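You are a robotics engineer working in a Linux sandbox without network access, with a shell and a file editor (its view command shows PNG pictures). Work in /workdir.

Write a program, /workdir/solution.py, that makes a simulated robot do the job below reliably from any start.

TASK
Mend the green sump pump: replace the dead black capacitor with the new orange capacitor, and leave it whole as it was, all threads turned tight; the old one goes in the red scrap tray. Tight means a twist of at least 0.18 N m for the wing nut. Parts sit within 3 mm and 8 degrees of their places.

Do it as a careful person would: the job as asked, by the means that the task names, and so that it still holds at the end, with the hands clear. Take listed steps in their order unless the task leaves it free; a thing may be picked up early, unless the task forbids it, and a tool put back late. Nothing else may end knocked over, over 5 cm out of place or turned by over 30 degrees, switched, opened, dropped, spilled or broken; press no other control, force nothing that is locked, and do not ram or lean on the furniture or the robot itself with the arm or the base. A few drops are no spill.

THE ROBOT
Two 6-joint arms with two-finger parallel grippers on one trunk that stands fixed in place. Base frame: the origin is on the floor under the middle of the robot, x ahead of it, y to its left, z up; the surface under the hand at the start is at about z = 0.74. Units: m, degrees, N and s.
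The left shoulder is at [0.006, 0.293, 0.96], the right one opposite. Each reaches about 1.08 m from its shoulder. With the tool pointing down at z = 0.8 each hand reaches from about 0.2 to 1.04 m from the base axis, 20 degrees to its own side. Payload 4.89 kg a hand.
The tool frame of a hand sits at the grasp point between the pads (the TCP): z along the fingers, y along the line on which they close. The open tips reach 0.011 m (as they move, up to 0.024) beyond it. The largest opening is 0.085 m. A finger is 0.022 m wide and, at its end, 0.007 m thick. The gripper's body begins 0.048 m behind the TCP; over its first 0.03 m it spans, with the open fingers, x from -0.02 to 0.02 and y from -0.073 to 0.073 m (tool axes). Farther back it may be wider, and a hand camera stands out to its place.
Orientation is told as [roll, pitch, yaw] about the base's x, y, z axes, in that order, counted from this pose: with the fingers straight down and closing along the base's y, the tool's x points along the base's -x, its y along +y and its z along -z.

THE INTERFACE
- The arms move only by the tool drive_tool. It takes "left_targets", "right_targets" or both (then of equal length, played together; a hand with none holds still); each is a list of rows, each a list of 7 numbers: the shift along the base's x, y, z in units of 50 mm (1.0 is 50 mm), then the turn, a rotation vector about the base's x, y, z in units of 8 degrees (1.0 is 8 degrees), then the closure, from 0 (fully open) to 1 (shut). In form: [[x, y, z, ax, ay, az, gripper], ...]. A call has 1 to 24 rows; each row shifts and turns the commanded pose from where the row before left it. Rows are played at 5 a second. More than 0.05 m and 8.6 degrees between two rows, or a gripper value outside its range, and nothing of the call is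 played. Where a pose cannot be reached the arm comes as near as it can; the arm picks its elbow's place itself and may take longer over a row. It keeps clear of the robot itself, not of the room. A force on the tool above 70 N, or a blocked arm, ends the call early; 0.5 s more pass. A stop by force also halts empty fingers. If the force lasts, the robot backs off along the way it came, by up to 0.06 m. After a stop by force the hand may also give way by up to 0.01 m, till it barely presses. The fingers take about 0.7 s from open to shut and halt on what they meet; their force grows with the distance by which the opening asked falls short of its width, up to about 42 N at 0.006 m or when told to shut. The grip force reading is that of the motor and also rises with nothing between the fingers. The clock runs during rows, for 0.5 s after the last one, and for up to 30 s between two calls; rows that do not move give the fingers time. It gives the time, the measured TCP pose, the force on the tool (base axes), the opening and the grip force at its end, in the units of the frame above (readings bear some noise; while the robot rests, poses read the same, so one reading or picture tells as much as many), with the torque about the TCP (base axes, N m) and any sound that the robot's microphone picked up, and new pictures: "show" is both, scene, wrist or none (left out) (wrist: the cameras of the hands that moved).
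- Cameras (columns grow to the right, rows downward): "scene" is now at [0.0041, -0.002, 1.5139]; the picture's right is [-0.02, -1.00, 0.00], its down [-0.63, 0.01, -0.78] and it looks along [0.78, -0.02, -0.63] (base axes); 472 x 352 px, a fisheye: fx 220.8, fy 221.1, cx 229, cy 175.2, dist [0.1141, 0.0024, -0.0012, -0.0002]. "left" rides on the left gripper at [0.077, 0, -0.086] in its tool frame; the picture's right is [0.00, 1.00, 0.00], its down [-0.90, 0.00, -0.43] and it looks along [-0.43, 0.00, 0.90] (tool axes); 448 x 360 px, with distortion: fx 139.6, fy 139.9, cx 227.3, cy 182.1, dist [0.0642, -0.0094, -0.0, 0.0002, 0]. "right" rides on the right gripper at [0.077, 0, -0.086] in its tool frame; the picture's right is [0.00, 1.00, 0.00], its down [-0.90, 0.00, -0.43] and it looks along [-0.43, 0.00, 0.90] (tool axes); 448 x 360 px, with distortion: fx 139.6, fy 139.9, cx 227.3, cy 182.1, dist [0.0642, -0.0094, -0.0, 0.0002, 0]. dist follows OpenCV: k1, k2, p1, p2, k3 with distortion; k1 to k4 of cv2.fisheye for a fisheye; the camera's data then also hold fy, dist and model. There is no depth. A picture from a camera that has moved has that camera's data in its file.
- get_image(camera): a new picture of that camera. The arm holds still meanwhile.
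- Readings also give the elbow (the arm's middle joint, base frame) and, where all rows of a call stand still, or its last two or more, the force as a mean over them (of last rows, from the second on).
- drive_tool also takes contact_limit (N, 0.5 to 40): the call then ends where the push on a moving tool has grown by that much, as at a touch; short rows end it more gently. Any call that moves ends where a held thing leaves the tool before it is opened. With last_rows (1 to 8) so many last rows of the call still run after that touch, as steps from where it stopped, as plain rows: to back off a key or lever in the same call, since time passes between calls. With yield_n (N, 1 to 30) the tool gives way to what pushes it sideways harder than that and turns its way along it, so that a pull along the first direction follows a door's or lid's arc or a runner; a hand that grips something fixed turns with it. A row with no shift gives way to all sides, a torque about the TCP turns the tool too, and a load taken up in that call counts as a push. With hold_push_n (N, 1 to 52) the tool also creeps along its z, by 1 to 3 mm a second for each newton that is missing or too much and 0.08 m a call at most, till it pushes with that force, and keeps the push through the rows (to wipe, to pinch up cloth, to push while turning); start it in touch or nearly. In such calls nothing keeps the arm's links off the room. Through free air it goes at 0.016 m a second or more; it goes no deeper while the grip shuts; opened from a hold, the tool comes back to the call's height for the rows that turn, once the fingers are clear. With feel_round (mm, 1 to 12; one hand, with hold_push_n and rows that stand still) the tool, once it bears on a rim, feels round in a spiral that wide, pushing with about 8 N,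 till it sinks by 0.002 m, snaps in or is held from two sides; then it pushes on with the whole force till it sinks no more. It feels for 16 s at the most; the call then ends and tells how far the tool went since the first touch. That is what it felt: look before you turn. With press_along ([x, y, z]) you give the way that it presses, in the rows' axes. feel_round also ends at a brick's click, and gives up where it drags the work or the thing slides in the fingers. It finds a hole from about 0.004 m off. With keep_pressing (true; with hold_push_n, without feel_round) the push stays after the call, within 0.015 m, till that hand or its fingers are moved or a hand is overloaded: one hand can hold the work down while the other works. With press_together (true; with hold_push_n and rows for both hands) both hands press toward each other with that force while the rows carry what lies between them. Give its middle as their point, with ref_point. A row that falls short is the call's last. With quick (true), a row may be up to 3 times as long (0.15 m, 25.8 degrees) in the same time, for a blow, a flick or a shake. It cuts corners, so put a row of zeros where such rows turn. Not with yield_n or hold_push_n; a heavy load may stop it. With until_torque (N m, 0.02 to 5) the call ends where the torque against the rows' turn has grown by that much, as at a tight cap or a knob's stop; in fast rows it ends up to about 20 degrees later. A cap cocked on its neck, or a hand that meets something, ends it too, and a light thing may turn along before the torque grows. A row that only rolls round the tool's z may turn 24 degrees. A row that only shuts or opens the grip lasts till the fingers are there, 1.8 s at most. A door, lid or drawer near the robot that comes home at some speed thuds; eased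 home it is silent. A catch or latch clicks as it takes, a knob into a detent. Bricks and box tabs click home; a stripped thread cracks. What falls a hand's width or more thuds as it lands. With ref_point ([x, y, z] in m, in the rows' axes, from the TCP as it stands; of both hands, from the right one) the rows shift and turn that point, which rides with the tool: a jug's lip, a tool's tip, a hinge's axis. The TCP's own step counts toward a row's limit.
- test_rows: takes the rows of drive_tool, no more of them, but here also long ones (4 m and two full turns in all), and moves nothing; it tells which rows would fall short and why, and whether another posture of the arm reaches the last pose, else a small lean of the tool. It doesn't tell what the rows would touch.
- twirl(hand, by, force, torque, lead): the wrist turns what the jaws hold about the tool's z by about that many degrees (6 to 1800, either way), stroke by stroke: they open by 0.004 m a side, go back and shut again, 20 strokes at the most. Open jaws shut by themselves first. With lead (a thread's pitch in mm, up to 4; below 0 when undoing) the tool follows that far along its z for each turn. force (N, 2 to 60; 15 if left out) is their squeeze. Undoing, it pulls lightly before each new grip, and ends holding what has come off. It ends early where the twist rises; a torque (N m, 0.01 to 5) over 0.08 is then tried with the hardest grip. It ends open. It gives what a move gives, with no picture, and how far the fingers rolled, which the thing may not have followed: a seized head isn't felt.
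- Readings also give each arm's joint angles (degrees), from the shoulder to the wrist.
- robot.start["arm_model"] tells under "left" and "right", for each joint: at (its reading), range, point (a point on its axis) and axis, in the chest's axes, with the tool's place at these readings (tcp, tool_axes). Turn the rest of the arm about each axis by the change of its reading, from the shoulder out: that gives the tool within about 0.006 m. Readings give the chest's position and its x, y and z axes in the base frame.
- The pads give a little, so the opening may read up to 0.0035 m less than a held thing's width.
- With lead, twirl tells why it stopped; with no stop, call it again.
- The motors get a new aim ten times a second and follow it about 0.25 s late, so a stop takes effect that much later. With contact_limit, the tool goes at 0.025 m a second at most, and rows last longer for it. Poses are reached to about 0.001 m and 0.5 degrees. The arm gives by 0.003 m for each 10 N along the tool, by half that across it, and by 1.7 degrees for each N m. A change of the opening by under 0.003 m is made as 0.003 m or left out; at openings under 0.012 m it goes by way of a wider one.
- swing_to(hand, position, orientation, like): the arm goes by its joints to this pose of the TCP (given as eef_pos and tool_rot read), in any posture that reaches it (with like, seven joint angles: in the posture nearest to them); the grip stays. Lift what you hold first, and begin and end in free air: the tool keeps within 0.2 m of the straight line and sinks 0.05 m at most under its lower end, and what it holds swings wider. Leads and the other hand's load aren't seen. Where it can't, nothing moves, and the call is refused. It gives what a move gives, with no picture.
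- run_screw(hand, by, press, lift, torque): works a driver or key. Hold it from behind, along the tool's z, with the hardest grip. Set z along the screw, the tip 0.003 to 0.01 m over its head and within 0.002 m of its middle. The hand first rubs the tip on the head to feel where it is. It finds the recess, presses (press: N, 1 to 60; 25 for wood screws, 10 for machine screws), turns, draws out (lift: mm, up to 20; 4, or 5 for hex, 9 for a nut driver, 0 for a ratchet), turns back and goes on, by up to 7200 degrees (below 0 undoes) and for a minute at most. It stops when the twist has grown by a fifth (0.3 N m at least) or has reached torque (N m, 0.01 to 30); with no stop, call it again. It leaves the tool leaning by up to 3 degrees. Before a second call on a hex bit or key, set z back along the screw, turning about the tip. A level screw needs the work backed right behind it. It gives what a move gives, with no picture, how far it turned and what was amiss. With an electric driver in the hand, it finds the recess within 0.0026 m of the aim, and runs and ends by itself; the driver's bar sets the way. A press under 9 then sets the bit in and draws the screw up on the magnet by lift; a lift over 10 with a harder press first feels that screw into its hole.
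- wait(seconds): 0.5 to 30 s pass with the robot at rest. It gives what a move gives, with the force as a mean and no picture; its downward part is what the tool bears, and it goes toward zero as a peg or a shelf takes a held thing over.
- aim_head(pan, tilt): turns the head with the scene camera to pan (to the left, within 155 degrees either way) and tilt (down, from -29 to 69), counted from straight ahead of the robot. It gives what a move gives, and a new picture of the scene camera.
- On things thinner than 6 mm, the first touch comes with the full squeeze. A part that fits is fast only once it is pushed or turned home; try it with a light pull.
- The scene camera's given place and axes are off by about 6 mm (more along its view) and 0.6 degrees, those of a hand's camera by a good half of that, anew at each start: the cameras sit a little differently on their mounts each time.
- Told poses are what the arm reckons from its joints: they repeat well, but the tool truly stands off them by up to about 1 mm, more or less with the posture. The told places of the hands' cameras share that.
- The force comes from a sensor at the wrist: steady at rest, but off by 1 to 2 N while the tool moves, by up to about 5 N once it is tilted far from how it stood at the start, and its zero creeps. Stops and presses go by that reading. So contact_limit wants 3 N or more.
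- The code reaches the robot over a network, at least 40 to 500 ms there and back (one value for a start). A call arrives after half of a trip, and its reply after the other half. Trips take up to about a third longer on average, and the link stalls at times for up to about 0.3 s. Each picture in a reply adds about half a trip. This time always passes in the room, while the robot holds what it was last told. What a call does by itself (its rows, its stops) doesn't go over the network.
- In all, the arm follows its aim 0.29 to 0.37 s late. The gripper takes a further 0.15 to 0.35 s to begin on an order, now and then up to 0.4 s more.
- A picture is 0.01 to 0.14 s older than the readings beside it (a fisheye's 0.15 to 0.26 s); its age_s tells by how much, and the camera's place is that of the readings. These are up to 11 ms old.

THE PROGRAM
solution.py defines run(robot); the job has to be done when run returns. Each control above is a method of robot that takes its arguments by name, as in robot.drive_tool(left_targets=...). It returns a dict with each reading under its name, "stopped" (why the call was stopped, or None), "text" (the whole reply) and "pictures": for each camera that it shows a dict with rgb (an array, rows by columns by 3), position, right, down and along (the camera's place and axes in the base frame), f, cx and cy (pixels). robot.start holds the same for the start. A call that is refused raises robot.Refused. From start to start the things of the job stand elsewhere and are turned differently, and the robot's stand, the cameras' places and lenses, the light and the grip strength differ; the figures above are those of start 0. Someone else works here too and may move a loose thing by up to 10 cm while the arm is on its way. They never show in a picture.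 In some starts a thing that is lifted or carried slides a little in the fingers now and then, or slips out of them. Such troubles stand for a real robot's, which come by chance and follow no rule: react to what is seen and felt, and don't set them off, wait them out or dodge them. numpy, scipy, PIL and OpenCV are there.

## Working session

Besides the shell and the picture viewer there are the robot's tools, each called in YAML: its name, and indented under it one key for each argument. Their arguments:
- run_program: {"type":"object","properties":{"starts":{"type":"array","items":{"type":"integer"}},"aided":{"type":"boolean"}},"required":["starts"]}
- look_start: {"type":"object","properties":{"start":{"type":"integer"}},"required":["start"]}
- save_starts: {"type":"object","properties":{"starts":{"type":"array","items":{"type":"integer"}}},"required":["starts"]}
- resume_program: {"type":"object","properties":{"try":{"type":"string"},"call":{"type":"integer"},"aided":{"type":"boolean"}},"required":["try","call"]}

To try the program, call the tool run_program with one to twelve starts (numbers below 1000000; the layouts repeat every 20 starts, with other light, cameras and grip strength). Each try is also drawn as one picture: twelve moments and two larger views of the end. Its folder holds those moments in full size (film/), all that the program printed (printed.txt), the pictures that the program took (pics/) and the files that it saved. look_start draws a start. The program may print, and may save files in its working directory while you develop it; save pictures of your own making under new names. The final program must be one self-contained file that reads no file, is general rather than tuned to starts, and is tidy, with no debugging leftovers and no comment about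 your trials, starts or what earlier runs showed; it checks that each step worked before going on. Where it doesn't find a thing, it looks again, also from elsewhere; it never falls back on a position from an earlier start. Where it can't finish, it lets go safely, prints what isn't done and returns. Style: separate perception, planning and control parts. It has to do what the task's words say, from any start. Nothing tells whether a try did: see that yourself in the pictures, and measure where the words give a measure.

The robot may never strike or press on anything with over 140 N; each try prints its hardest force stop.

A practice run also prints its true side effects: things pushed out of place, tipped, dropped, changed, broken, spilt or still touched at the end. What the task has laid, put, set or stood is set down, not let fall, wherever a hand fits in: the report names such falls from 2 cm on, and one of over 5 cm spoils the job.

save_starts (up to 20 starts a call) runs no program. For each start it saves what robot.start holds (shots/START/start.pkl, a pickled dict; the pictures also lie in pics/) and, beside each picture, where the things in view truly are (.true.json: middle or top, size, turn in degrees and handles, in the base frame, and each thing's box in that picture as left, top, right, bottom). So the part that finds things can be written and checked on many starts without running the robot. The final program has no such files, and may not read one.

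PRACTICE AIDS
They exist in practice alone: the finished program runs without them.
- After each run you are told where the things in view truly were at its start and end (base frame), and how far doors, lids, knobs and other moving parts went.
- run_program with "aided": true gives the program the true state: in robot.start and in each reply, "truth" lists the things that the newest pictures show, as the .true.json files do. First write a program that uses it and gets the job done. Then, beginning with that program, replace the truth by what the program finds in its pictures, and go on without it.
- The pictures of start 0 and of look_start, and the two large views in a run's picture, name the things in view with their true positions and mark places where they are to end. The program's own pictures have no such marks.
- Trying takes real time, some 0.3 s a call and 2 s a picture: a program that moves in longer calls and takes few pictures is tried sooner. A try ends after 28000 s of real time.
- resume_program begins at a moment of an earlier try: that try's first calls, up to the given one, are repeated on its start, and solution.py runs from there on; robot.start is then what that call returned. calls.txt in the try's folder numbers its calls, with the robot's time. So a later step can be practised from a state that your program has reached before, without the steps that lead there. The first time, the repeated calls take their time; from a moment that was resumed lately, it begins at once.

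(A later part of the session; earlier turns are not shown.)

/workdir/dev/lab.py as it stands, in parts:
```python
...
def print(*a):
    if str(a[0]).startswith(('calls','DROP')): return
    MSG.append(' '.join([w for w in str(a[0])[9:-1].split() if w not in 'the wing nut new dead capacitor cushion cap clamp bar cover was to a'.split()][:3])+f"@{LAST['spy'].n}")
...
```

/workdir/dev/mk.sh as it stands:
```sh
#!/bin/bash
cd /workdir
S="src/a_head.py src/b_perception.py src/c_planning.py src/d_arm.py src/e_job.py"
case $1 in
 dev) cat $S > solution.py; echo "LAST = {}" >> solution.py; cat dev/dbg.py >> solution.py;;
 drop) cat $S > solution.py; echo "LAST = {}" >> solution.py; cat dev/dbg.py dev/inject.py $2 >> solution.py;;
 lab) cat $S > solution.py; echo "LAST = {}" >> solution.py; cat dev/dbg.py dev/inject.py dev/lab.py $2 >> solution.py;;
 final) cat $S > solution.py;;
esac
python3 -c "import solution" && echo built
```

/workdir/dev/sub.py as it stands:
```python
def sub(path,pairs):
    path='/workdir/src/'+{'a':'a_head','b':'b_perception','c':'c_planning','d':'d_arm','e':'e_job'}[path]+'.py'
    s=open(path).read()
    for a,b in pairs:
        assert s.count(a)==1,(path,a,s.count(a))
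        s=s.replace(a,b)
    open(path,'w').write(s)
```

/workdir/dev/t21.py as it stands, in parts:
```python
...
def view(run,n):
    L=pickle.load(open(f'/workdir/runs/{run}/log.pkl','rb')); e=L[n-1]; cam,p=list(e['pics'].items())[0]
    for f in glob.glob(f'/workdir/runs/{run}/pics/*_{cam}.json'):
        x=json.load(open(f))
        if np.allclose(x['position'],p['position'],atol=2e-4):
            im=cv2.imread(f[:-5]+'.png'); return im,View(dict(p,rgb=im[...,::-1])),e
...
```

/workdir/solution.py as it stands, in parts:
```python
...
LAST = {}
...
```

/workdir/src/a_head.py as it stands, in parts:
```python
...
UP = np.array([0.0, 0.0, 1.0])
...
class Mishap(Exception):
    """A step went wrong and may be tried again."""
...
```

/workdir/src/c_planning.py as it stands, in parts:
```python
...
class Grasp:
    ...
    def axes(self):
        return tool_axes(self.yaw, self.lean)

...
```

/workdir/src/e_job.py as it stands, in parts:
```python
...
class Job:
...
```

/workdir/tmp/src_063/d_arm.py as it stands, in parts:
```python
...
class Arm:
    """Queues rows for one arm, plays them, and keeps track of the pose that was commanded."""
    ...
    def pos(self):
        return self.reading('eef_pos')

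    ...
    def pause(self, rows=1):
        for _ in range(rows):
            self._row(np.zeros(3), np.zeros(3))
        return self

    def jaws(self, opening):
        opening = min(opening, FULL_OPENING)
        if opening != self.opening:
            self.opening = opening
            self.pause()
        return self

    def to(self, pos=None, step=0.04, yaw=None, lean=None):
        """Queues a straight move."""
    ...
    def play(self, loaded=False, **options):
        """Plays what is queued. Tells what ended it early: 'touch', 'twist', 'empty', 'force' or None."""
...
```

```bash
cd /workdir; python3 dev/story.py 069_start234 151 195 | cut -c1-200; python3 dev/story.py 069_start238 145 260 | grep -v search| cut -c1-200
```

```text
151 lab r[708 -86 992] r[-0 0 90] w0.0 F[0 0 0] stopped in row 1: the held thing left the tool B(536 31 740 y90 t0) T(581 -148 756 y-57 t90)
152 lab/recover/free_hand r[708 -86 992] r[-0 0 90] w40.0 B(536 31 740 y90 t0) T(581 -148 756 y-57 t90)
153 lab/recover/free_hand/rise r[708 -86 1032] r[-0 0 90] w40.0 B(536 31 740 y90 t0) T(581 -148 756 y-57 t90)
154 lab/recover/sits_in_pump r[746 -29 975] r[0 -0 90] w33.9 B(746 -29 923 y90 t0) T(581 -148 756 y-57 t90)
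155 lab/recover/sits_in_pump/view B(746 -29 915 y90 t0) T(581 -148 756 y-57 t90)
156 lab/recover/search r[707 -35 1049] r[0 0 0] w85.3 B(746 -29 915 y90 t0) T(581 -148 756 y-57 t90)
157 lab/recover/search/view B(746 -29 915 y90 t0) T(581 -148 756 y-57 t90)
158 lab/recover/search r[708 -136 1050] r[0 0 0] w85.3 B(746 -29 915 y90 t0) T(581 -148 756 y-57 t90)
159 lab/recover/search/view B(746 -29 915 y90 t0) T(581 -148 756 y-57 t90)
160 lab/recover/search r[765 -29 1050] r[0 0 0] w85.3 B(746 -29 915 y90 t0) T(581 -148 756 y-57 t90)
161 lab/recover/search/view B(746 -29 915 y90 t0) T(581 -148 756 y-57 t90)
162 lab/recover/search r[646 -219 1050] r[0 0 0] w85.3 B(746 -29 915 y90 t0) T(581 -148 756 y-57 t90)
163 lab/recover/search/view B(746 -29 915 y90 t0) T(581 -148 756 y-57 t90)
164 lab/recover/search r[645 161 1050] r[0 0 0] w85.3 B(746 -29 915 y90 t0) T(581 -148 756 y-57 t90)
165 lab/recover/search/view B(746 -29 915 y90 t0) T(581 -148 756 y-57 t90)
166 lab/recover/search r[733 99 1050] r[0 0 0] w85.3 B(746 -29 915 y90 t0) T(581 -148 756 y-57 t90)
167 lab/recover/search/view B(746 -29 915 y90 t0) T(581 -148 756 y-57 t90)
168 b/step/pick/park/take/use/rest r[360 -310 1170] r[0 0 0] w85.3 B(622 163 740 y36 t0) T(581 -148 756 y-57 t90)
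170 ep/pick/park/take/look_closely l[626 165 794] r[0 12 36] w33.9 B(622 163 740 y36 t0) T(581 -148 756 y-57 t90)
171 ck/park/take/look_closely/view B(622 163 740 y36 t0) T(581 -148 756 y-57 t90)
172 lab/recover/free_hand l[626 165 794] r[0 12 36] w42.0 B(622 163 740 y36 t0) T(581 -148 756 y-57 t90)
173 lab/recover/free_hand/rise l[626 166 834] r[0 12 36] w42.0 B(622 163 740 y36 t0) T(581 -148 756 y-57 t90)
174 lab/recover/search l[622 213 1050] r[0 -0 -0] w85.3 B(622 163 740 y36 t0) T(581 -148 756 y-57 t90)
175 lab/recover/search/view B(622 163 740 y36 t0) T(581 -148 756 y-57 t90)
176 lab/recover/search l[622 113 1050] r[0 -0 -0] w85.3 B(622 163 740 y36 t0) T(581 -148 756 y-57 t90)
177 lab/recover/search/view B(622 163 740 y36 t0) T(581 -148 756 y-57 t90)
178 lab/recover/search l[766 -29 1050] r[0 -0 -0] w85.3 B(622 163 740 y36 t0) T(581 -148 756 y-57 t90)
179 lab/recover/search/view B(622 163 740 y36 t0) T(581 -148 756 y-57 t90)
180 lab/recover/search l[645 161 1050] r[0 -0 -0] w85.3 B(622 163 740 y36 t0) T(581 -148 756 y-57 t90)
181 lab/recover/search/view B(622 163 740 y36 t0) T(581 -148 756 y-57 t90)
182 lab/recover/search l[826 171 1050] r[0 -0 -0] w85.3 B(622 163 740 y36 t0) T(581 -148 756 y-57 t90)
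183 lab/recover/search/view B(622 163 740 y36 t0) T(581 -148 756 y-57 t90)
184 lab/recover/search l[708 -129 1050] r[0 -0 -0] w85.3 B(622 163 740 y36 t0) T(581 -148 756 y-57 t90)
185 lab/recover/search/view B(622 163 740 y36 t0) T(581 -148 756 y-57 t90)
186 b/step/pick/park/take/use/rest l[359 310 1169] r[0 -0 -0] w85.3 B(572 -156 740 y130 t0) T(581 -148 756 y-57 t90)
187 ep/pick/park/take/look_closely r[576 -183 798] r[-0 -20 100] w33.6 B(572 -156 740 y130 t0) T(581 -148 756 y-57 t90)
188 ck/park/take/look_closely/view B(572 -156 740 y130 t0) T(581 -148 756 y-57 t90)
189 ep/pick/park/take/look_closely r[576 -183 798] r[0 20 -80] w33.9 B(572 -156 740 y130 t0) T(581 -148 756 y-57 t90)
190 ck/park/take/look_closely/view B(572 -156 740 y130 t0) T(581 -148 756 y-57 t90)
191 lab/recover/free_hand r[576 -183 798] r[0 20 -80] w42.0 B(572 -156 740 y130 t0) T(581 -148 756 y-57 t90)
192 lab/recover/free_hand/rise r[577 -183 837] r[0 20 -80] w42.0 B(572 -156 740 y130 t0) T(581 -148 756 y-57 t90)
193 lab/recover/search r[572 -106 1050] r[0 -0 0] w85.3 B(572 -156 740 y130 t0) T(581 -148 756 y-57 t90)
194 lab/recover/search/view B(572 -156 740 y130 t0) T(581 -148 756 y-57 t90)
195 lab/recover/search r[572 -206 1050] r[0 -0 0] w85.3 B(572 -156 740 y130 t0) T(581 -148 756 y-57 t90)
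145 lab r[684 -49 993] r[0 0 -90] w0.0 F[0 -0 0] stopped in row 1: the held thing left the tool B(527 -150 740 y90 t0) T(673 32 747 y178 t90)
146 lab/recover/free_hand r[684 -49 993] r[0 0 -90] w39.9 B(527 -150 740 y90 t0) T(673 32 747 y178 t90)
147 lab/recover/free_hand/rise r[684 -49 1033] r[0 0 -90] w39.9 B(527 -150 740 y90 t0) T(673 32 747 y178 t90)
148 lab/recover/sits_in_pump r[746 -31 975] r[0 -0 90] w34.0 B(746 -31 923 y90 t0) T(673 32 747 y178 t90)
149 lab/recover/sits_in_pump/view B(746 -31 915 y90 t0) T(673 32 747 y178 t90)
156 b/step/pick/park/take/use/rest r[360 -310 1170] r[-0 -0 0] w85.3 B(672 31 740 y-2 t0) T(673 32 747 y178 t90)
157 ep/pick/park/take/look_closely l[643 32 798] r[0 -21 -2] w34.4 B(672 31 740 y-2 t0) T(673 32 747 y178 t90)
158 ck/park/take/look_closely/view B(672 31 740 y-2 t0) T(673 32 747 y178 t90)
159 /pick/park/take/grip/reach_for l[647 32 798] r[0 -21 -2] w34.4 B(671 31 740 y-2 t0) T(673 32 747 y178 t90)
160 park/take/grip/reach_for/lower l[647 32 771] r[0 -21 -2] w34.4 B(671 31 740 y-2 t0) T(673 32 747 y178 t90)
161 k/take/grip/reach_for/close_in l[667 31 767] r[0 -21 -2] w34.4 B(671 31 740 y-2 t0) T(673 32 747 y178 t90)
163 lab/step/pick/park/take/grip l[667 47 777] r[0 -21 -2] w19.9 B(671 31 740 y-2 t0) T(674 41 747 y175 t90)
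164 lab/recover/free_hand l[667 47 777] r[0 -21 -2] w39.9 B(671 31 740 y-2 t0) T(674 41 747 y175 t90)
165 lab/recover/free_hand/rise l[667 47 816] r[0 -21 -2] w39.9 B(671 31 740 y-2 t0) T(674 41 747 y175 t90)
174 ep/pick/park/take/look_closely l[648 38 797] r[0 -23 -5] w34.0 B(676 35 740 y175 t0) T(674 41 747 y175 t90)
175 ck/park/take/look_closely/view B(676 35 740 y175 t0) T(674 41 747 y175 t90)
176 /pick/park/take/grip/reach_for l[646 42 798] r[0 -23 -5] w34.0 B(670 41 740 y175 t0) T(674 41 747 y175 t90)
177 park/take/grip/reach_for/lower l[646 42 771] r[0 -22 -5] w34.0 B(670 41 740 y175 t0) T(674 41 747 y175 t90)
178 k/take/grip/reach_for/close_in l[665 40 768] r[0 -22 -5] w34.0 B(670 41 740 y175 t0) T(674 41 747 y175 t90)
180 lab/step/pick/park/take/grip l[668 56 776] r[0 -23 -5] w19.9 B(670 41 740 y175 t0) T(675 50 747 y171 t90)
181 lab/recover/free_hand l[666 56 777] r[0 -23 -5] w39.9 B(670 41 740 y175 t0) T(675 50 747 y171 t90)
182 lab/recover/free_hand/rise l[667 56 817] r[0 -23 -5] w39.9 B(670 41 740 y175 t0) T(675 50 747 y171 t90)
197 ep/pick/park/take/look_closely l[667 45 794] r[-0 -17 -9] w33.6 B(673 45 740 y-9 t0) T(675 50 747 y171 t90)
198 ck/park/take/look_closely/view B(673 45 740 y-9 t0) T(675 50 747 y171 t90)
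199 /pick/park/take/grip/reach_for l[670 49 794] r[0 -15 -9] w33.6 B(672 49 740 y-8 t0) T(675 50 747 y171 t90)
200 park/take/grip/reach_for/lower l[669 49 767] r[0 -15 -9] w33.6 B(672 49 740 y-8 t0) T(675 50 747 y171 t90)
202 lab/step/pick/park/take/grip l[672 65 776] r[0 -15 -9] w19.9 B(672 49 740 y-8 t0) T(676 58 747 y170 t88)
203 lab/recover/free_hand l[672 65 776] r[0 -15 -9] w39.9 B(672 49 740 y-8 t0) T(676 58 747 y170 t90)
204 lab/recover/free_hand/rise l[672 65 816] r[0 -15 -9] w39.9 B(672 49 740 y-8 t0) T(676 58 747 y170 t90)
223 ep/pick/park/take/look_closely l[672 58 794] r[0 -15 -10] w33.6 B(678 57 740 y-10 t0) T(755 48 747 y167 t90)
224 ck/park/take/look_closely/view B(678 57 740 y-10 t0) T(769 46 747 y167 t90)
225 lab/recover/free_hand l[672 58 794] r[0 -15 -10] w41.6 B(678 57 740 y-10 t0) T(769 46 747 y167 t90)
226 lab/recover/free_hand/rise l[672 58 835] r[0 -15 -10] w41.6 B(678 57 740 y-10 t0) T(769 46 747 y167 t90)
237 p/pick/park/drag/drag/use/rest l[360 310 1170] r[0 0 0] w85.3 B(769 41 740 y167 t0) T(769 46 747 y167 t90)
240 ck/park/drag/drag/look_closely r[732 63 801] r[0 50 150] w43.3 F[-1 0 2] touch B(769 41 740 y167 t0) T(769 46 747 y167 t90)
241 lab/recover/free_hand r[732 63 802] r[0 50 150] w51.2 B(769 41 740 y167 t0) T(769 46 747 y167 t90)
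242 lab/recover/free_hand/rise r[732 63 835] r[-1 50 150] w50.8 B(769 41 740 y167 t0) T(769 46 747 y167 t90)
245 lab/recover/use/rest r[360 -310 1171] r[0 0 -0] w51.2 B(769 41 740 y167 t0) T(769 46 747 y167 t90)
254 p/pick/park/drag/drag/use/rest l[360 310 1170] r[0 0 0] w85.3 B(770 42 740 y167 t0) T(769 46 747 y167 t90)
257 ck/park/drag/drag/look_closely r[735 64 799] r[-0 50 150] w43.3 F[-1 -1 2] touch B(770 42 740 y167 t0) T(769 46 747 y167 t90)
258 lab/recover/free_hand r[734 64 800] r[-0 50 150] w51.2 B(770 42 740 y167 t0) T(769 46 747 y167 t90)
259 lab/recover/free_hand/rise r[734 64 835] r[-1 50 149] w50.8 B(770 42 740 y167 t0) T(769 46 747 y167 t90)
260 lab/recover/use/rest r[587 -33 1040] r[0 -0 0] w51.2 B(770 42 740 y167 t0) T(769 46 747 y167 t90)
```

```bash
cd /workdir; cat dev/mkx.sh dev/x_res.py; cat dev/dbg.py; sed -n 205,214p runs/069_start232/calls.txt | cut -c1-200; cat dev/inject.py dev/lab.py
```

```text
#!/bin/bash
cd /workdir; cat src/a_head.py src/b_perception.py src/c_planning.py src/d_arm.py src/e_job.py > solution.py; echo "LAST = {}" >> solution.py; cat dev/dbg.py "$@" >> solution.py; python3 -c "import solution" && echo built
def x(robot):
    job=Job(robot); job.main='right'; job.arm=job.arms['right']
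    job.bench=b=Bench(np.array([0.6446,-0.0309,TABLE]),job.parts,job.tray)
    job.place_pump(b.centre,0.0)
    job.tray.adopt(Pose(TRAY,np.array([0.686,0.174,TABLE]),24.0))
    job.old.fitted=False; job.old.adopt(Pose(OLD,np.array([0.685,0.174,TABLE+0.004])))
    job.new.fitted=True; job.new.pos=job.new.home
    b.views=[View(robot.aim_head(pan=0,tilt=48)['pictures']['scene'])]
    nut=job.nuts[2]; nut.fitted=False; nut.turns=6.0; nut.pos=np.array([0.5,-0.1,TABLE])
    state=[]
    def step(part):
        if not state:
            state.append(1); job.load=Load(nut,Grasp('right',0),True,np.zeros(3),np.eye(3)); raise Mishap('resumed')
        job.refit(part)
    try: job.persist(step,nut)
    except Failure as f: print('FAIL',f)
    job.withdraw()
_run=x


# ---------------- dev-only logging wrapper
import inspect, pickle, traceback, time
class Spy:
    def __init__(s, robot):
        s._r=robot; s.start=robot.start; s.Refused=robot.Refused; s.log=[]; s.n=0
        LAST['truth']=robot.start.get('truth',[])
    def __getattr__(s, name):
        f=getattr(s._r,name)
        def call(**kw):
            tags=[]; fr=inspect.currentframe().f_back; part=None
            while fr and fr.f_code.co_name not in ('run','_run'):
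                tags.append(fr.f_code.co_name); p=fr.f_locals.get('part') or fr.f_locals.get('nut') or fr.f_locals.get('old')
                if part is None and isinstance(p,Part): part=(p.kind.name,None if p.pos is None else p.pos.copy(),p.yaw,p.fitted,p.tilt)
                fr=fr.f_back
            s.n+=1
            res=f(**kw)
            LAST['truth']=res.get('truth',[])
            e={k:v for k,v in res.items() if k!='pictures'}
            e['pics']={c:{k:v for k,v in p.items() if k!='rgb'} for c,p in (res.get('pictures') or {}).items()}
            e.update(n=s.n,fn=name,kw=kw,tags=tags[::-1],part=part)
            job=LAST.get('job')
            if job and job.load: e['load']=(job.load.part.kind.name,job.load.offset.copy())
            s.log.append(e)
            return res
        return call
_print=print
def print(*a): _print(*a, f"[n{LAST['spy'].n}]" if 'spy' in LAST else '')
_run=run
_init=Job.__init__
def _spy_init(self,robot):
    _init(self,robot); LAST['job']=self
Job.__init__=_spy_init
def run(robot):
    spy=LAST['spy']=Spy(robot); t0=time.process_time()
    try: _run(spy)
    except Exception: _print(traceback.format_exc(limit=-3)[-700:])
    finally:
        pickle.dump(spy.log,open('log.pkl','wb'))
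        print('calls',spy.n,'t',max(e.get('t',0) for e in spy.log),'cpu',round(time.process_time()-t0,1))
205 551.8 s get_image
206 560.0 s drive_tool
207 568.4 s drive_tool
208 568.5 s get_image
209 571.3 s drive_tool
210 571.5 s get_image
211 576.1 s drive_tool
212 578.7 s drive_tool
213 580.7 s drive_tool
214 583.5 s drive_tool


# ---------------- dev-only: practice drops, to exercise the recovery
import zlib
def truth_of(part, truth):
    key={'wing nut':'wing nut','cover':'cover','clamp bar':'bar','cushion cap':'cushion','dead capacitor':'black','new capacitor':'orange'}[part.kind.name]
    return [t for t in truth if key in t['name']]
class Dropper:
    def __init__(s, robot, wanted):
        s._r=robot; s.start=robot.start; s.Refused=robot.Refused
        s.rng=np.random.default_rng(zlib.crc32(np.asarray(robot.start['pictures']['scene']['rgb']).tobytes())+CONFIG.get('seed',0))
        s.wanted=wanted; s.load=None; s.left=None; s.count={}
    def __getattr__(s, name): return getattr(s._r,name)
    def drive_tool(s, **kw):
        job=LAST['job']; load=job.load
        key=[k for k in kw if k.endswith('_targets')][0]; rows=kw[key]
        tags=[]; fr=inspect.currentframe().f_back
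        while fr: tags.append(fr.f_code.co_name); fr=fr.f_back
        if load is not s.load:
            s.load=load; s.left=None
            if load:
                k=s.count[load.part]=s.count.get(load.part,0)+1
                if s.wanted(s,job,load.part,k,tags): s.left=int(s.rng.integers(*CONFIG.get('rows',(0,16))))
        if load and s.left is not None and 'carry' in tags:
            moving=[i for i,r in enumerate(rows) if np.abs(r[:6]).max()>0.01]
            if s.left<len(moving) or len(rows)<24:
                k=moving[s.left%len(moving)]; s.left=None
                g=1-min(0.085,load.part.kind.width+0.014)/0.085
                rows=[r if i<k else r[:6]+[g] for i,r in enumerate((rows+[[0]*6+[g]]*4)[:min(24,k+4)])]
                res=s._r.drive_tool(**{key:rows})
                res=s._r.drive_tool(**{key:[[0]*6+[kw[key][0][6]]]*2})
                res['stopped']='stopped in row 1: the held thing left the tool'
                print('DROP',load.part.kind.name)
                return res
            s.left-=len(moving)
        return s._r.drive_tool(**kw)
# recovery lab: drop one kind of part again and again on its real way, and fetch it back each time
def near_truth(part,point):
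    c=[t for t in truth_of(part,LAST['truth']) if 'centre' in t and not (part.kind is NUT and t['centre'][2]>0.925 and t['tilt']<3 and part.pos[2]<0.9)]
    return min(c,key=lambda t:np.linalg.norm(np.array(t['centre'])-point)) if c else None
def lab(robot):
    job=Job(robot); rng=np.random.default_rng(zlib.crc32(np.asarray(robot.start['pictures']['scene']['rgb']).tobytes())+CONFIG['seed'])
    job.persist(job.survey,None); b=job.bench; dropper=LAST['dropper']
    name=CONFIG['kinds'][LAST['k']%len(CONFIG['kinds'])]
    part={'nut':job.nuts[int(rng.integers(3))],'new':job.new,'cap':job.cap,'bar':job.bar,'old':job.old,'cover':job.cover}[name]
    for p in [part] if name=='nut' else job.parts[:{'new':6,'cover':4,'bar':5,'cap':6,'old':6}[name]]: job.persist(job.remove,p)
    if name in ('new',): job.persist(job.scrap,job.old)
    R={}
    def pick(part):
        if part.kind is OLD:
            R['r']=job.fetch(part,lambda:first(b.plan_transfer(s,part,b.floor(job.tray.pos),up_to(6 if part.fitted else 24)) for s in ([job.main] if part.fitted else ARM_AXIS)),nearest_side(job.tray.pos))
        else:
            job.remove(part)
            R['r']=job.fetch(part,lambda:None if part.tilt else b.plan_transfer(job.main,part,part.home,up_to(18 if part.kind is NUT else 6)),job.main)
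        job.lift()
    job.persist(pick,part)
    for trial in range(CONFIG['n']):
        route=R['r']; k=int(rng.integers(0,1000))
        try:
            if CONFIG.get('seat'):
                job.carry(route,part.kind.entry+rng.uniform(0.002,0.016)); dropper.armed=1; job.expect_free(job.arm.to(job.arm.aim+UP*0.002).pause().play())
            elif CONFIG.get('close'):
                job.travel(at_height(b.centre+rng.uniform(0.062,0.085)*unit(rng.uniform(60,300))+0.6*part.kind.radius*0,TABLE+0.225+np.linalg.norm(job.load.offset)),job.arm.yaw); dropper.armed=1; job.expect_free(job.arm.to(job.arm.aim+UP*0.002).pause().play())
            elif part.kind is OLD:
                job.travel(at_height(b.centre+rng.uniform(0.02,0.12)*unit(bearing(job.tray.pos-b.centre)),TABLE+0.26),job.arm.yaw); dropper.armed=1; job.carry(route,0.09)
            elif part.kind is not NEW and rng.random()<0.5:
                job.carry(route,part.kind.entry+0.016); dropper.armed=k
                job.carry(b.plan_set_down(part,route.put,b.parking_places(part,{job.main})),0.03)
            else:
                dropper.armed=k; job.carry(route,part.kind.entry+0.016)
        except Mishap: pass
        dropper.armed=None
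        n0=LAST['spy'].n; state=[]
        def step(part):
            if not state: state.append(1); raise Mishap('lab')
            if len(state)==1:
                t=near_truth(part,part.middle)
                state.append(f"{name} n{n0} "+(f"{np.round((np.array(t['centre'])-b.centre)*100).astype(int).tolist()} t{t['tilt']:.0f} e{np.linalg.norm(t['centre']-part.middle)*1000:.0f}".replace(', ',',') if t else '?')+f" b{part.tilt} m{LAST.get('merit',0):.2f}"); LAST['merit']=0
            pick(part)
        del MSG[:]
        try: job.persist(step,part); res='ok'
        except Failure as f: res=f'FAIL {f}'
        t=near_truth(part,job.arm.pos)
        _print(state[1] if len(state)>1 else f'{name} n{n0}',res,f"+{LAST['spy'].n-n0}",f"t{t['tilt']:.0f}" if t and t['tilt']>4 else '','|'.join(MSG[1:]))
        if res!='ok': break
    job.withdraw()
MSG=[]
def print(*a):
    if str(a[0]).startswith(('calls','DROP')): return
    MSG.append(' '.join([w for w in str(a[0])[9:-1].split() if w not in 'the wing nut new dead capacitor cushion cap clamp bar cover was to a'.split()][:3])+f"@{LAST['spy'].n}")
class Armed:
    def __init__(s, robot): s._r=robot; s.start=robot.start; s.Refused=robot.Refused; s.armed=None
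    def __getattr__(s, name): return getattr(s._r,name)
    def drive_tool(s, **kw):
        if s.armed is None: return s._r.drive_tool(**kw)
        job=LAST['job']; key=[k for k in kw if k.endswith('_targets')][0]; rows=kw[key]
        moving=[i for i,r in enumerate(rows) if np.abs(r[:6]).max()>0.01] or [0]
        if len(rows)==24 and s.armed%5==0: s.armed=s.armed//5*5+1; return s._r.drive_tool(**kw)
        k=moving[s.armed//5%len(moving)]; s.armed=None
        g=1-min(0.085,job.load.part.kind.width+0.014)/0.085
        rows=[r if i<k else r[:6]+[g] for i,r in enumerate((rows+[[0]*6+[g]]*4)[:min(24,k+4)])]
        s._r.drive_tool(**{key:rows})
        res=s._r.drive_tool(**{key:[[0]*6+[kw[key][0][6]]]*2})
        res['stopped']='stopped in row 1: the held thing left the tool'
        return res
_run=lab
_bp=best_pair
def best_pair(seen):
    r=_bp(seen)
    if inspect.currentframe().f_back.f_code.co_name=='search': LAST['merit']=r[0]
    return r
_outer=run
def run(robot):
    LAST['dropper']=Armed(robot); LAST['k']=zlib.crc32(np.asarray(robot.start['pictures']['left']['rgb']).tobytes())
    _outer(LAST['dropper'])

_drag=Job.drag
def drag(self,part,sides):
    MSG.append('DRAG@%d'%LAST['spy'].n) if MSG else None
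    _drag(self,part,sides)
Job.drag=drag
```

```bash
cd /workdir; cat > dev/x_edge.py <<'EOF'
def bar_truth():
    t=[t for t in LAST['truth'] if 'bar' in t['name'] and 'centre' in t]
    return (np.round(np.array(t[0]['centre'])*1000).tolist(), round(t[0]['yaw']), round(t[0]['tilt'])) if t else None
def x(robot):
    arm=Arm(robot,'right'); arm.opening=0.0
    print(arm.pos, arm.width, bar_truth())
    start=arm.aim; side=arm.axes[:,1]
    arm.jaws(0.02).to(start+UP*0.006)
    for a,h in ((0.006,0.007),(0.008,0.0095),(0.010,0.011),(0.012,0.012),(0.018,0.0125)):
        arm.to(start+side*a+UP*h,0.002)
    print(arm.pause().play(contact_limit=8.0)); arm.view(); print(bar_truth())
_run=x
EOF
dev/mkx.sh dev/x_edge.py
```

```text
built
```

resume_program:
  try: "069_start232"
  call: 213
  aided: true

```text
start 232: the program ran to its end; ended at 586 s after 2 calls; force stops 0; side effects: none; picture: runs/070_start232/film.png
truly, at the start (base frame, m): new orange capacitor middle [0.864, -0.07, 0.767], turned 19.0 degrees; sump pump cover middle [0.707, -0.08, 0.918], turned -90.0 degrees; wing nut middle [0.763, -0.08, 0.93], turned -90.0 degrees; wing nut middle [0.661, -0.021, 0.93], turned -90.0 degrees; wing nut middle [0.661, -0.139, 0.93], turned -90.0 degrees; red scrap tray top [0.61, 0.089, 0.744], turned -89.0 degrees; red scrap tray middle [0.61, 0.089, 0.755], turned -89.0 degrees; casing tube middle [0.705, 0.33, 0.809], turned -90.0 degrees; green sump pump middle [0.703, -0.092, 0.836], turned -90.0 degrees
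truly, at the end (base frame, m): new orange capacitor middle [0.864, -0.07, 0.767], turned 19.0 degrees; sump pump cover middle [0.646, -0.281, 0.786], turned -90.0 degrees; clamp bar middle [0.54, -0.068, 0.744], turned -34.0 degrees; wing nut middle [0.515, -0.11, 0.75], turned -66.0 degrees; wing nut middle [0.525, -0.191, 0.75], turned 52.0 degrees; wing nut middle [0.514, -0.03, 0.75], turned -49.0 degrees; red scrap tray top [0.61, 0.089, 0.744], turned -89.0 degrees; green sump pump middle [0.703, -0.092, 0.836], turned -90.0 degrees; red scrap tray middle [0.61, 0.089, 0.755], turned -89.0 degrees; casing tube middle [0.705, 0.33, 0.809], turned -90.0 degrees
[ 0.5334 -0.0694  0.7656] 0.008 None [n0]
None [n1]
([540.0, -68.0, 744.0], -34, 0) [n2]
calls 2 t 585.4 cpu 0.1 [n2]
```

```bash
cd /workdir; cat > /tmp/ed.py <<'EOF'
from sub import sub
sub('e',[("""            arm.jaws(0.02).to(arm.aim + UP * 0.009).to(arm.aim + arm.axes[:, 1] * 0.016, 0.004).play(contact_limit=8.0)
            raise Mishap('the clamp bar stood on its edge, and was tipped over')
""","""            self.lay_flat()
            raise Mishap('the clamp bar stood on its edge')
"""),
("""    def lift(self, backing=0.0):
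""","""    def lay_flat(self):
        \"\"\"Tips the clamp bar over from between the jaws. One finger rises as it pushes, or the bar would only slide.\"\"\"
        arm, start = self.arm, self.arm.aim
        arm.jaws(0.02)
        for aside, rise in ((0.0, 0.006), (0.006, 0.007), (0.008, 0.0095), (0.012, 0.012), (0.018, 0.0125)):
            arm.to(start + arm.axes[:, 1] * aside + UP * rise, 0.002)
        arm.pause().play(contact_limit=8.0)

    def lift(self, backing=0.0):
""")])
EOF
cd dev; PYTHONPATH=. python3 /tmp/ed.py; cd ..; awk 'length>120' src/*
cat > dev/x_edge.py <<'EOF'
def bar_truth():
    t=[t for t in LAST['truth'] if 'bar' in t['name'] and 'centre' in t]
    return (np.round(np.array(t[0]['centre'])*1000).tolist(), round(t[0]['yaw']), round(t[0]['tilt'])) if t else None
def x(robot):
    job=Job(robot)
    arm=job.arm=min(job.arms.values(),key=lambda a:a.pos[2]); arm.opening=0.0
    print(arm.pos, arm.width)
    job.lay_flat(); arm.view(); print(bar_truth())
_run=x
EOF
dev/mkx.sh dev/x_edge.py
```

```text
built
```

resume_program:
  try: "069_start238"
  call: 163
  aided: true

```text
start 238: the program ran to its end; ended at 464 s after 2 calls; force stops 0; side effects: none; picture: runs/071_start238/film.png
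truly, at the start (base frame, m): new orange capacitor middle [0.63, -0.112, 0.767], turned 58.0 degrees; sump pump cover middle [0.757, -0.03, 0.918], turned -90.0 degrees; wing nut middle [0.813, -0.03, 0.93], turned -90.0 degrees; wing nut middle [0.711, 0.029, 0.93], turned -90.0 degrees; wing nut middle [0.711, -0.089, 0.93], turned -90.0 degrees; red scrap tray top [0.8, 0.155, 0.744], turned -66.0 degrees
truly, at the end (base frame, m): new orange capacitor middle [0.63, -0.112, 0.767], turned 58.0 degrees; red cushion cap middle [0.745, -0.03, 0.908], turned -90.0 degrees; sump pump cover middle [0.735, -0.239, 0.786], turned 0.0 degrees; clamp bar middle [0.673, 0.041, 0.744], turned 177.0 degrees; wing nut middle [0.566, -0.06, 0.75], turned -83.0 degrees; wing nut middle [0.566, 0.02, 0.75], turned 55.0 degrees; wing nut middle [0.616, -0.191, 0.75], turned -49.0 degrees; green sump pump middle [0.754, -0.042, 0.836], turned -90.0 degrees; red scrap tray middle [0.8, 0.155, 0.755], turned -66.0 degrees; casing tube middle [0.755, 0.38, 0.809], turned -90.0 degrees; outlet head middle [0.845, 0.44, 0.761], turned -90.0 degrees
[0.6673 0.0312 0.7674] 0.008 [n0]
([673.0, 41.0, 744.0], 177, 0) [n2]
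calls 2 t 463.5 cpu 0.1 [n2]
```

resume_program:
  try: "069_start238"
  call: 202
  aided: true

```text
start 238: the program ran to its end; ended at 541 s after 2 calls; force stops 0; side effects: none; picture: runs/072_start238/film.png
truly, at the start (base frame, m): new orange capacitor middle [0.63, -0.112, 0.767], turned 58.0 degrees; sump pump cover middle [0.757, -0.03, 0.918], turned -90.0 degrees; wing nut middle [0.813, -0.03, 0.93], turned -90.0 degrees; wing nut middle [0.711, 0.029, 0.93], turned -90.0 degrees; wing nut middle [0.711, -0.089, 0.93], turned -90.0 degrees; red scrap tray top [0.8, 0.155, 0.744], turned -66.0 degrees
truly, at the end (base frame, m): new orange capacitor middle [0.63, -0.112, 0.767], turned 58.0 degrees; red cushion cap middle [0.745, -0.03, 0.908], turned -90.0 degrees; sump pump cover middle [0.735, -0.239, 0.786], turned 0.0 degrees; clamp bar middle [0.676, 0.059, 0.744], turned 171.0 degrees; wing nut middle [0.566, -0.06, 0.75], turned -83.0 degrees; wing nut middle [0.566, 0.02, 0.75], turned 55.0 degrees; wing nut middle [0.616, -0.191, 0.75], turned -49.0 degrees; red scrap tray top [0.8, 0.155, 0.744], turned -66.0 degrees; green sump pump middle [0.754, -0.042, 0.836], turned -90.0 degrees; red scrap tray middle [0.8, 0.155, 0.755], turned -66.0 degrees; casing tube middle [0.755, 0.38, 0.809], turned -90.0 degrees
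[0.6692 0.0493 0.7673] 0.008 [n0]
([676.0, 59.0, 744.0], 171, 0) [n2]
calls 2 t 540.5 cpu 0.0 [n2]
```

resume_program:
  try: "069_start232"
  call: 234
  aided: true

```text
start 232: the program ran to its end; ended at 633 s after 2 calls; force stops 0; side effects: none; picture: runs/073_start232/film.png
truly, at the start (base frame, m): new orange capacitor middle [0.864, -0.07, 0.767], turned 19.0 degrees; sump pump cover middle [0.707, -0.08, 0.918], turned -90.0 degrees; wing nut middle [0.763, -0.08, 0.93], turned -90.0 degrees; wing nut middle [0.661, -0.021, 0.93], turned -90.0 degrees; wing nut middle [0.661, -0.139, 0.93], turned -90.0 degrees; red scrap tray top [0.61, 0.089, 0.744], turned -89.0 degrees; red scrap tray middle [0.61, 0.089, 0.755], turned -89.0 degrees; casing tube middle [0.705, 0.33, 0.809], turned -90.0 degrees; green sump pump middle [0.703, -0.092, 0.836], turned -90.0 degrees
truly, at the end (base frame, m): red cushion cap middle [0.695, -0.08, 0.908], turned -90.0 degrees; sump pump cover middle [0.646, -0.281, 0.786], turned -90.0 degrees; clamp bar middle [0.546, -0.061, 0.744], turned -28.0 degrees; wing nut middle [0.515, -0.11, 0.75], turned -66.0 degrees; wing nut middle [0.525, -0.191, 0.75], turned 52.0 degrees; wing nut middle [0.515, -0.028, 0.75], turned -34.0 degrees; dead black capacitor middle [0.695, -0.08, 0.883], turned -90.0 degrees; red scrap tray top [0.61, 0.089, 0.744], turned -89.0 degrees; red scrap tray middle [0.61, 0.089, 0.755], turned -89.0 degrees; green sump pump middle [0.703, -0.092, 0.836], turned -90.0 degrees; casing tube middle [0.705, 0.33, 0.809], turned -90.0 degrees
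[ 0.5399 -0.0618  0.766 ] 0.008 [n0]
([546.0, -61.0, 744.0], -28, 0) [n2]
calls 2 t 632.5 cpu 0.0 [n2]
```

```bash
cd /workdir; dev/mk.sh final; python3 -m pyflakes solution.py 2>&1 | head; python3 - <<'EOF'
import ast,re,collections
src=open('solution.py').read()
names=collections.Counter(re.findall(r'[A-Za-z_][A-Za-z_0-9]*',src))
t=ast.parse(src)
for n in ast.walk(t):
    if isinstance(n,(ast.FunctionDef,ast.ClassDef)) and names[n.name]<2: print('unused',n.name)
    if isinstance(n,ast.Name) and isinstance(n.ctx,ast.Store) and names[n.id]<2: print('unused var',n.id)
    if isinstance(n,ast.Attribute) and isinstance(n.ctx,ast.Store) and names[n.attr]<2: print('unused attr',n.attr)
for f in ast.walk(t):
    if isinstance(f,ast.FunctionDef):
        st={n.id for n in ast.walk(f) if isinstance(n,ast.Name) and isinstance(n.ctx,ast.Store)}|{a.arg for a in f.args.args}
        ld={n.id for n in ast.walk(f) if isinstance(n,ast.Name) and isinstance(n.ctx,ast.Load)}
        u=st-ld-{'_','self'}
        if u: print(f.name,u)
EOF
grep -n -i "trial\|start [0-9]\|debug\|TODO\|open(" solution.py | head; awk 'length>120' solution.py | wc -l; cp solution.py tmp/final_C.py; rm -rf tmp/src_C; cp -r src tmp/src_C
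```

```text
built
python3.13: No module named pyflakes
0
```

run_program:
  starts: [260,261,262,263,264,265,266,267,268,269]

```text
start 260: the program ran to its end; ended at 1007 s after 363 calls; force stops 0; side effects: none; picture: runs/074_start260/film.png
truly, at the start (base frame, m): new orange capacitor middle [0.747, -0.329, 0.767], turned -178.0 degrees; sump pump cover middle [0.857, -0.13, 0.918], turned -90.0 degrees; wing nut middle [0.913, -0.13, 0.93], turned -90.0 degrees; wing nut middle [0.811, -0.071, 0.93], turned -90.0 degrees; wing nut middle [0.811, -0.189, 0.93], turned -90.0 degrees; red scrap tray top [0.743, 0.103, 0.744], turned -55.0 degrees
truly, at the end (base frame, m): sump pump cover middle [0.858, -0.131, 0.918], turned -90.0 degrees; wing nut middle [0.811, -0.189, 0.93], turned -87.0 degrees; dead black capacitor middle [0.745, 0.102, 0.771], turned -75.0 degrees; red scrap tray top [0.743, 0.103, 0.744], turned -55.0 degrees
Wing nut 1 is tight at 0.42 N m.
Wing nut 2 is tight at 0.39 N m.
Wing nut 3 is tight at 0.40 N m.
The pump is mended.

start 261: the program ran to its end; ended at 954 s after 367 calls; force stops 0; side effects: none; picture: runs/074_start261/film.png
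truly, at the start (base frame, m): new orange capacitor middle [0.725, -0.151, 0.767], turned 35.0 degrees; sump pump cover middle [0.807, 0.02, 0.918], turned -90.0 degrees; wing nut middle [0.863, 0.02, 0.93], turned -90.0 degrees; wing nut middle [0.761, 0.079, 0.93], turned -90.0 degrees; wing nut middle [0.761, -0.039, 0.93], turned -90.0 degrees; red scrap tray top [0.796, 0.273, 0.744], turned -68.0 degrees
truly, at the end (base frame, m): sump pump cover middle [0.807, 0.019, 0.918], turned -90.0 degrees; dead black capacitor middle [0.794, 0.274, 0.771], turned -45.0 degrees; red scrap tray top [0.796, 0.273, 0.744], turned -68.0 degrees
Wing nut 1 is tight at 0.40 N m.
Wing nut 2 is tight at 0.37 N m.
Wing nut 3 is tight at 0.31 N m.
The pump is mended.

start 262: the program ran to its end; ended at 1129 s after 377 calls; force stops 0; side effects: none; picture: runs/074_start262/film.png
truly, at the start (base frame, m): new orange capacitor middle [0.813, 0.031, 0.767], turned 0.0 degrees; sump pump cover middle [0.707, 0.02, 0.918], turned -90.0 degrees; wing nut middle [0.763, 0.02, 0.93], turned -90.0 degrees; wing nut middle [0.661, 0.079, 0.93], turned -90.0 degrees; wing nut middle [0.661, -0.039, 0.93], turned -90.0 degrees; red scrap tray top [0.637, 0.235, 0.744], turned -74.0 degrees; red scrap tray middle [0.637, 0.235, 0.755], turned -74.0 degrees; casing tube middle [0.705, 0.43, 0.809], turned -90.0 degrees
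truly, at the end (base frame, m): sump pump cover middle [0.706, 0.02, 0.918], turned -90.0 degrees; wing nut middle [0.661, 0.079, 0.93], turned 14.0 degrees; dead black capacitor middle [0.637, 0.235, 0.771], turned -90.0 degrees; red scrap tray top [0.637, 0.235, 0.744], turned -74.0 degrees
Wing nut 1 is tight at 0.41 N m.
Trouble: the fingers did not close on the wing nut.
Wing nut 2 is tight at 0.40 N m.
Wing nut 3 is tight at 0.33 N m.
The pump is mended.

start 263: the program ran to its end; ended at 989 s after 361 calls; force stops 0; side effects: none; picture: runs/074_start263/film.png
truly, at the start (base frame, m): new orange capacitor middle [0.782, 0.01, 0.767], turned 137.0 degrees; sump pump cover middle [0.657, -0.08, 0.918], turned -90.0 degrees; wing nut middle [0.713, -0.08, 0.93], turned -90.0 degrees; wing nut middle [0.611, -0.021, 0.93], turned -90.0 degrees; wing nut middle [0.611, -0.139, 0.93], turned -90.0 degrees; red scrap tray top [0.513, 0.118, 0.744], turned -59.0 degrees; green sump pump middle [0.653, -0.092, 0.836], turned -90.0 degrees
truly, at the end (base frame, m): sump pump cover middle [0.656, -0.081, 0.918], turned -90.0 degrees; wing nut middle [0.611, -0.021, 0.93], turned 22.0 degrees; wing nut middle [0.611, -0.139, 0.93], turned -74.0 degrees; dead black capacitor middle [0.513, 0.117, 0.771], turned -75.0 degrees; red scrap tray top [0.513, 0.118, 0.744], turned -59.0 degrees
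Wing nut 1 is tight at 0.34 N m.
Wing nut 2 is tight at 0.40 N m.
Wing nut 3 is tight at 0.31 N m.
The pump is mended.

start 264: the program ran to its end; ended at 981 s after 365 calls; force stops 0; side effects: none; picture: runs/074_start264/film.png
truly, at the start (base frame, m): new orange capacitor middle [0.647, -0.112, 0.767], turned -179.0 degrees; sump pump cover middle [0.757, -0.03, 0.918], turned -90.0 degrees; wing nut middle [0.813, -0.03, 0.93], turned -90.0 degrees; wing nut middle [0.711, 0.029, 0.93], turned -90.0 degrees; wing nut middle [0.711, -0.089, 0.93], turned -90.0 degrees; red scrap tray top [0.664, 0.167, 0.744], turned -106.0 degrees
truly, at the end (base frame, m): sump pump cover middle [0.758, -0.03, 0.918], turned -90.0 degrees; dead black capacitor middle [0.667, 0.167, 0.771], turned -90.0 degrees; red scrap tray top [0.664, 0.167, 0.744], turned -106.0 degrees
Wing nut 1 is tight at 0.33 N m.
Wing nut 2 is tight at 0.38 N m.
Wing nut 3 is tight at 0.33 N m.
The pump is mended.

start 265: the program ran to its end; ended at 1059 s after 383 calls; force stops 0; side effects: none; picture: runs/074_start265/film.png
truly, at the start (base frame, m): new orange capacitor middle [0.728, -0.149, 0.767], turned 16.0 degrees; sump pump cover middle [0.607, 0.02, 0.918], turned -90.0 degrees; wing nut middle [0.663, 0.02, 0.93], turned -90.0 degrees; wing nut middle [0.561, 0.079, 0.93], turned -90.0 degrees; wing nut middle [0.561, -0.039, 0.93], turned -90.0 degrees; red scrap tray top [0.689, 0.204, 0.744], turned -125.0 degrees; green sump pump middle [0.604, 0.008, 0.836], turned -90.0 degrees
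truly, at the end (base frame, m): sump pump cover middle [0.607, 0.02, 0.918], turned -90.0 degrees; wing nut middle [0.663, 0.02, 0.93], turned 29.0 degrees; wing nut middle [0.561, 0.079, 0.93], turned 0.0 degrees; wing nut middle [0.561, -0.039, 0.93], turned -51.0 degrees; dead black capacitor middle [0.689, 0.204, 0.771], turned -150.0 degrees; red scrap tray top [0.689, 0.204, 0.744], turned -125.0 degrees
Wing nut 1 is tight at 0.40 N m.
Wing nut 2 is tight at 0.44 N m.
Wing nut 3 is tight at 0.44 N m.
The pump is mended.

start 266: the program ran to its end; ended at 1056 s after 366 calls; force stops 0; side effects: none; picture: runs/074_start266/film.png
truly, at the start (base frame, m): new orange capacitor middle [0.809, 0.051, 0.767], turned -111.0 degrees; sump pump cover middle [0.657, 0.02, 0.918], turned -90.0 degrees; wing nut middle [0.713, 0.02, 0.93], turned -90.0 degrees; wing nut middle [0.611, 0.079, 0.93], turned -90.0 degrees; wing nut middle [0.611, -0.039, 0.93], turned -90.0 degrees; red scrap tray top [0.598, 0.235, 0.744], turned -77.0 degrees
truly, at the end (base frame, m): sump pump cover middle [0.657, 0.019, 0.918], turned -90.0 degrees; wing nut middle [0.611, 0.079, 0.93], turned 11.0 degrees; wing nut middle [0.611, -0.039, 0.93], turned -89.0 degrees; dead black capacitor middle [0.598, 0.233, 0.771], turned -60.0 degrees; red scrap tray top [0.598, 0.235, 0.744], turned -77.0 degrees
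Wing nut 1 is tight at 0.38 N m.
Wing nut 2 is tight at 0.43 N m.
Wing nut 3 is tight at 0.41 N m.
The pump is mended.

start 267: the program ran to its end; ended at 1036 s after 367 calls; force stops 0; side effects: none; picture: runs/074_start267/film.png
truly, at the start (base frame, m): new orange capacitor middle [0.884, -0.227, 0.767], turned 110.0 degrees; sump pump cover middle [0.807, -0.08, 0.918], turned -90.0 degrees; wing nut middle [0.863, -0.08, 0.93], turned -90.0 degrees; wing nut middle [0.761, -0.139, 0.93], turned -90.0 degrees; red scrap tray top [0.752, 0.126, 0.744], turned -125.0 degrees
truly, at the end (base frame, m): sump pump cover middle [0.808, -0.08, 0.918], turned -90.0 degrees; dead black capacitor middle [0.751, 0.124, 0.771], turned -150.0 degrees; red scrap tray top [0.752, 0.126, 0.744], turned -125.0 degrees
Wing nut 1 is tight at 0.36 N m.
Wing nut 2 is tight at 0.39 N m.
Wing nut 3 is tight at 0.32 N m.
The pump is mended.

start 268: the program ran to its end; ended at 1026 s after 371 calls; force stops 0; side effects: none; picture: runs/074_start268/film.png
truly, at the start (base frame, m): new orange capacitor middle [0.618, -0.145, 0.767], turned 6.0 degrees; sump pump cover middle [0.757, -0.03, 0.918], turned -90.0 degrees; wing nut middle [0.813, -0.03, 0.93], turned -90.0 degrees; wing nut middle [0.711, 0.029, 0.93], turned -90.0 degrees; wing nut middle [0.711, -0.089, 0.93], turned -90.0 degrees; red scrap tray top [0.627, 0.201, 0.744], turned -95.0 degrees
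truly, at the end (base frame, m): sump pump cover middle [0.757, -0.03, 0.918], turned -90.0 degrees; dead black capacitor middle [0.627, 0.201, 0.771], turned -90.0 degrees; red scrap tray top [0.627, 0.201, 0.744], turned -95.0 degrees
Wing nut 1 is tight at 0.43 N m.
Wing nut 2 is tight at 0.46 N m.
Wing nut 3 is tight at 0.43 N m.
The pump is mended.

start 269: the program ran to its end; ended at 1031 s after 372 calls; force stops 0; side effects: none; picture: runs/074_start269/film.png
truly, at the start (base frame, m): new orange capacitor middle [0.595, -0.087, 0.767], turned 150.0 degrees; sump pump cover middle [0.757, 0.02, 0.918], turned -90.0 degrees; wing nut middle [0.711, 0.079, 0.93], turned -90.0 degrees; wing nut middle [0.711, -0.039, 0.93], turned -90.0 degrees; red scrap tray top [0.808, 0.201, 0.744], turned -85.0 degrees
truly, at the end (base frame, m): sump pump cover middle [0.758, 0.02, 0.918], turned -90.0 degrees; wing nut middle [0.711, 0.079, 0.93], turned 17.0 degrees; dead black capacitor middle [0.807, 0.202, 0.771], turned -60.0 degrees; red scrap tray top [0.808, 0.201, 0.744], turned -85.0 degrees
Wing nut 1 is tight at 0.30 N m.
Wing nut 2 is tight at 0.33 N m.
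Wing nut 3 is tight at 0.49 N m.
The pump is mended.
```

```bash
cd /workdir; cat dev/endcheck.py; python3 dev/endcheck.py tmp/end074.png '074*'; ls runs/074_start260 runs/074_start260/film
```

```text
"""montage of the close views of the refit in unaided tries"""
import sys,glob,json,os,numpy as np,cv2
out=sys.argv[1]; rows=[]
for d in [x for p in sys.argv[2:] for x in sorted(glob.glob('/workdir/runs/'+p))]:
    js=sorted(f for f in glob.glob(d+'/pics/*.json') if 'scene' not in f and '000_' not in os.path.basename(f))
    D=[json.load(open(f)) for f in js]
    P=np.array([x['position'] for x in D])
    def tcp(x):
        r,dn,al=(np.array(x[k]) for k in ('right','down','along'))
        X=-0.90*dn-0.43*al; Z=-0.43*dn+0.90*al
        return np.array(x['position'])-0.077*X+0.086*Z
    T=np.array([tcp(x) for x in D])
    C=np.mean([T[2],T[4],T[6]],axis=0)
    mid=[i for i in range(7,len(D)) if np.hypot(*(T[i]-C)[:2])<0.03 and T[i][2]>0.89]
    nut=[i for i in range(7,len(D)) if 0.045<np.hypot(*(T[i]-C)[:2])<0.09 and 0.93<T[i][2]<1.0]
    pick=mid[-3:]+nut[-1:]
    tiles=[]
    for i in pick+[len(D)-1]:
        x=D[i]; im=cv2.imread(js[i][:-5]+'.png')
        if i==len(D)-1: u,v=227,120; h=70
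        else:
            p=np.array([C[0],C[1],0.90])-np.array(x['position'])
            l=np.array([p@np.array(x[k]) for k in ('right','down','along')])
            u,v=x['cx']+x['f']*l[0]/l[2],x['cy']+x['fy']*l[1]/l[2]; h=75 if i!=pick[-1] else 110
        tiles.append(cv2.resize(cv2.getRectSubPix(im,(2*h,2*h),(float(u),float(v))),(160,160),interpolation=cv2.INTER_CUBIC))
    row=np.hstack(tiles); cv2.putText(row,d.split('start')[-1],(2,12),0,0.45,(0,255,255),1); rows.append(row)
if len(rows)%2: rows.append(np.zeros_like(rows[0]))
n=len(rows)//2
cv2.imwrite(out,np.hstack([np.vstack(rows[:n]),np.vstack(rows[n:])]))
runs/074_start260:
calls.txt
film
film.png
pics
printed.txt
solution.py

runs/074_start260/film:
00_0s.png
01_45s.png
02_83s.png
03_135s.png
04_173s.png
05_249s.png
06_313s.png
07_438s.png
08_542s.png
09_741s.png
10_873s.png
11_1007s.png
```

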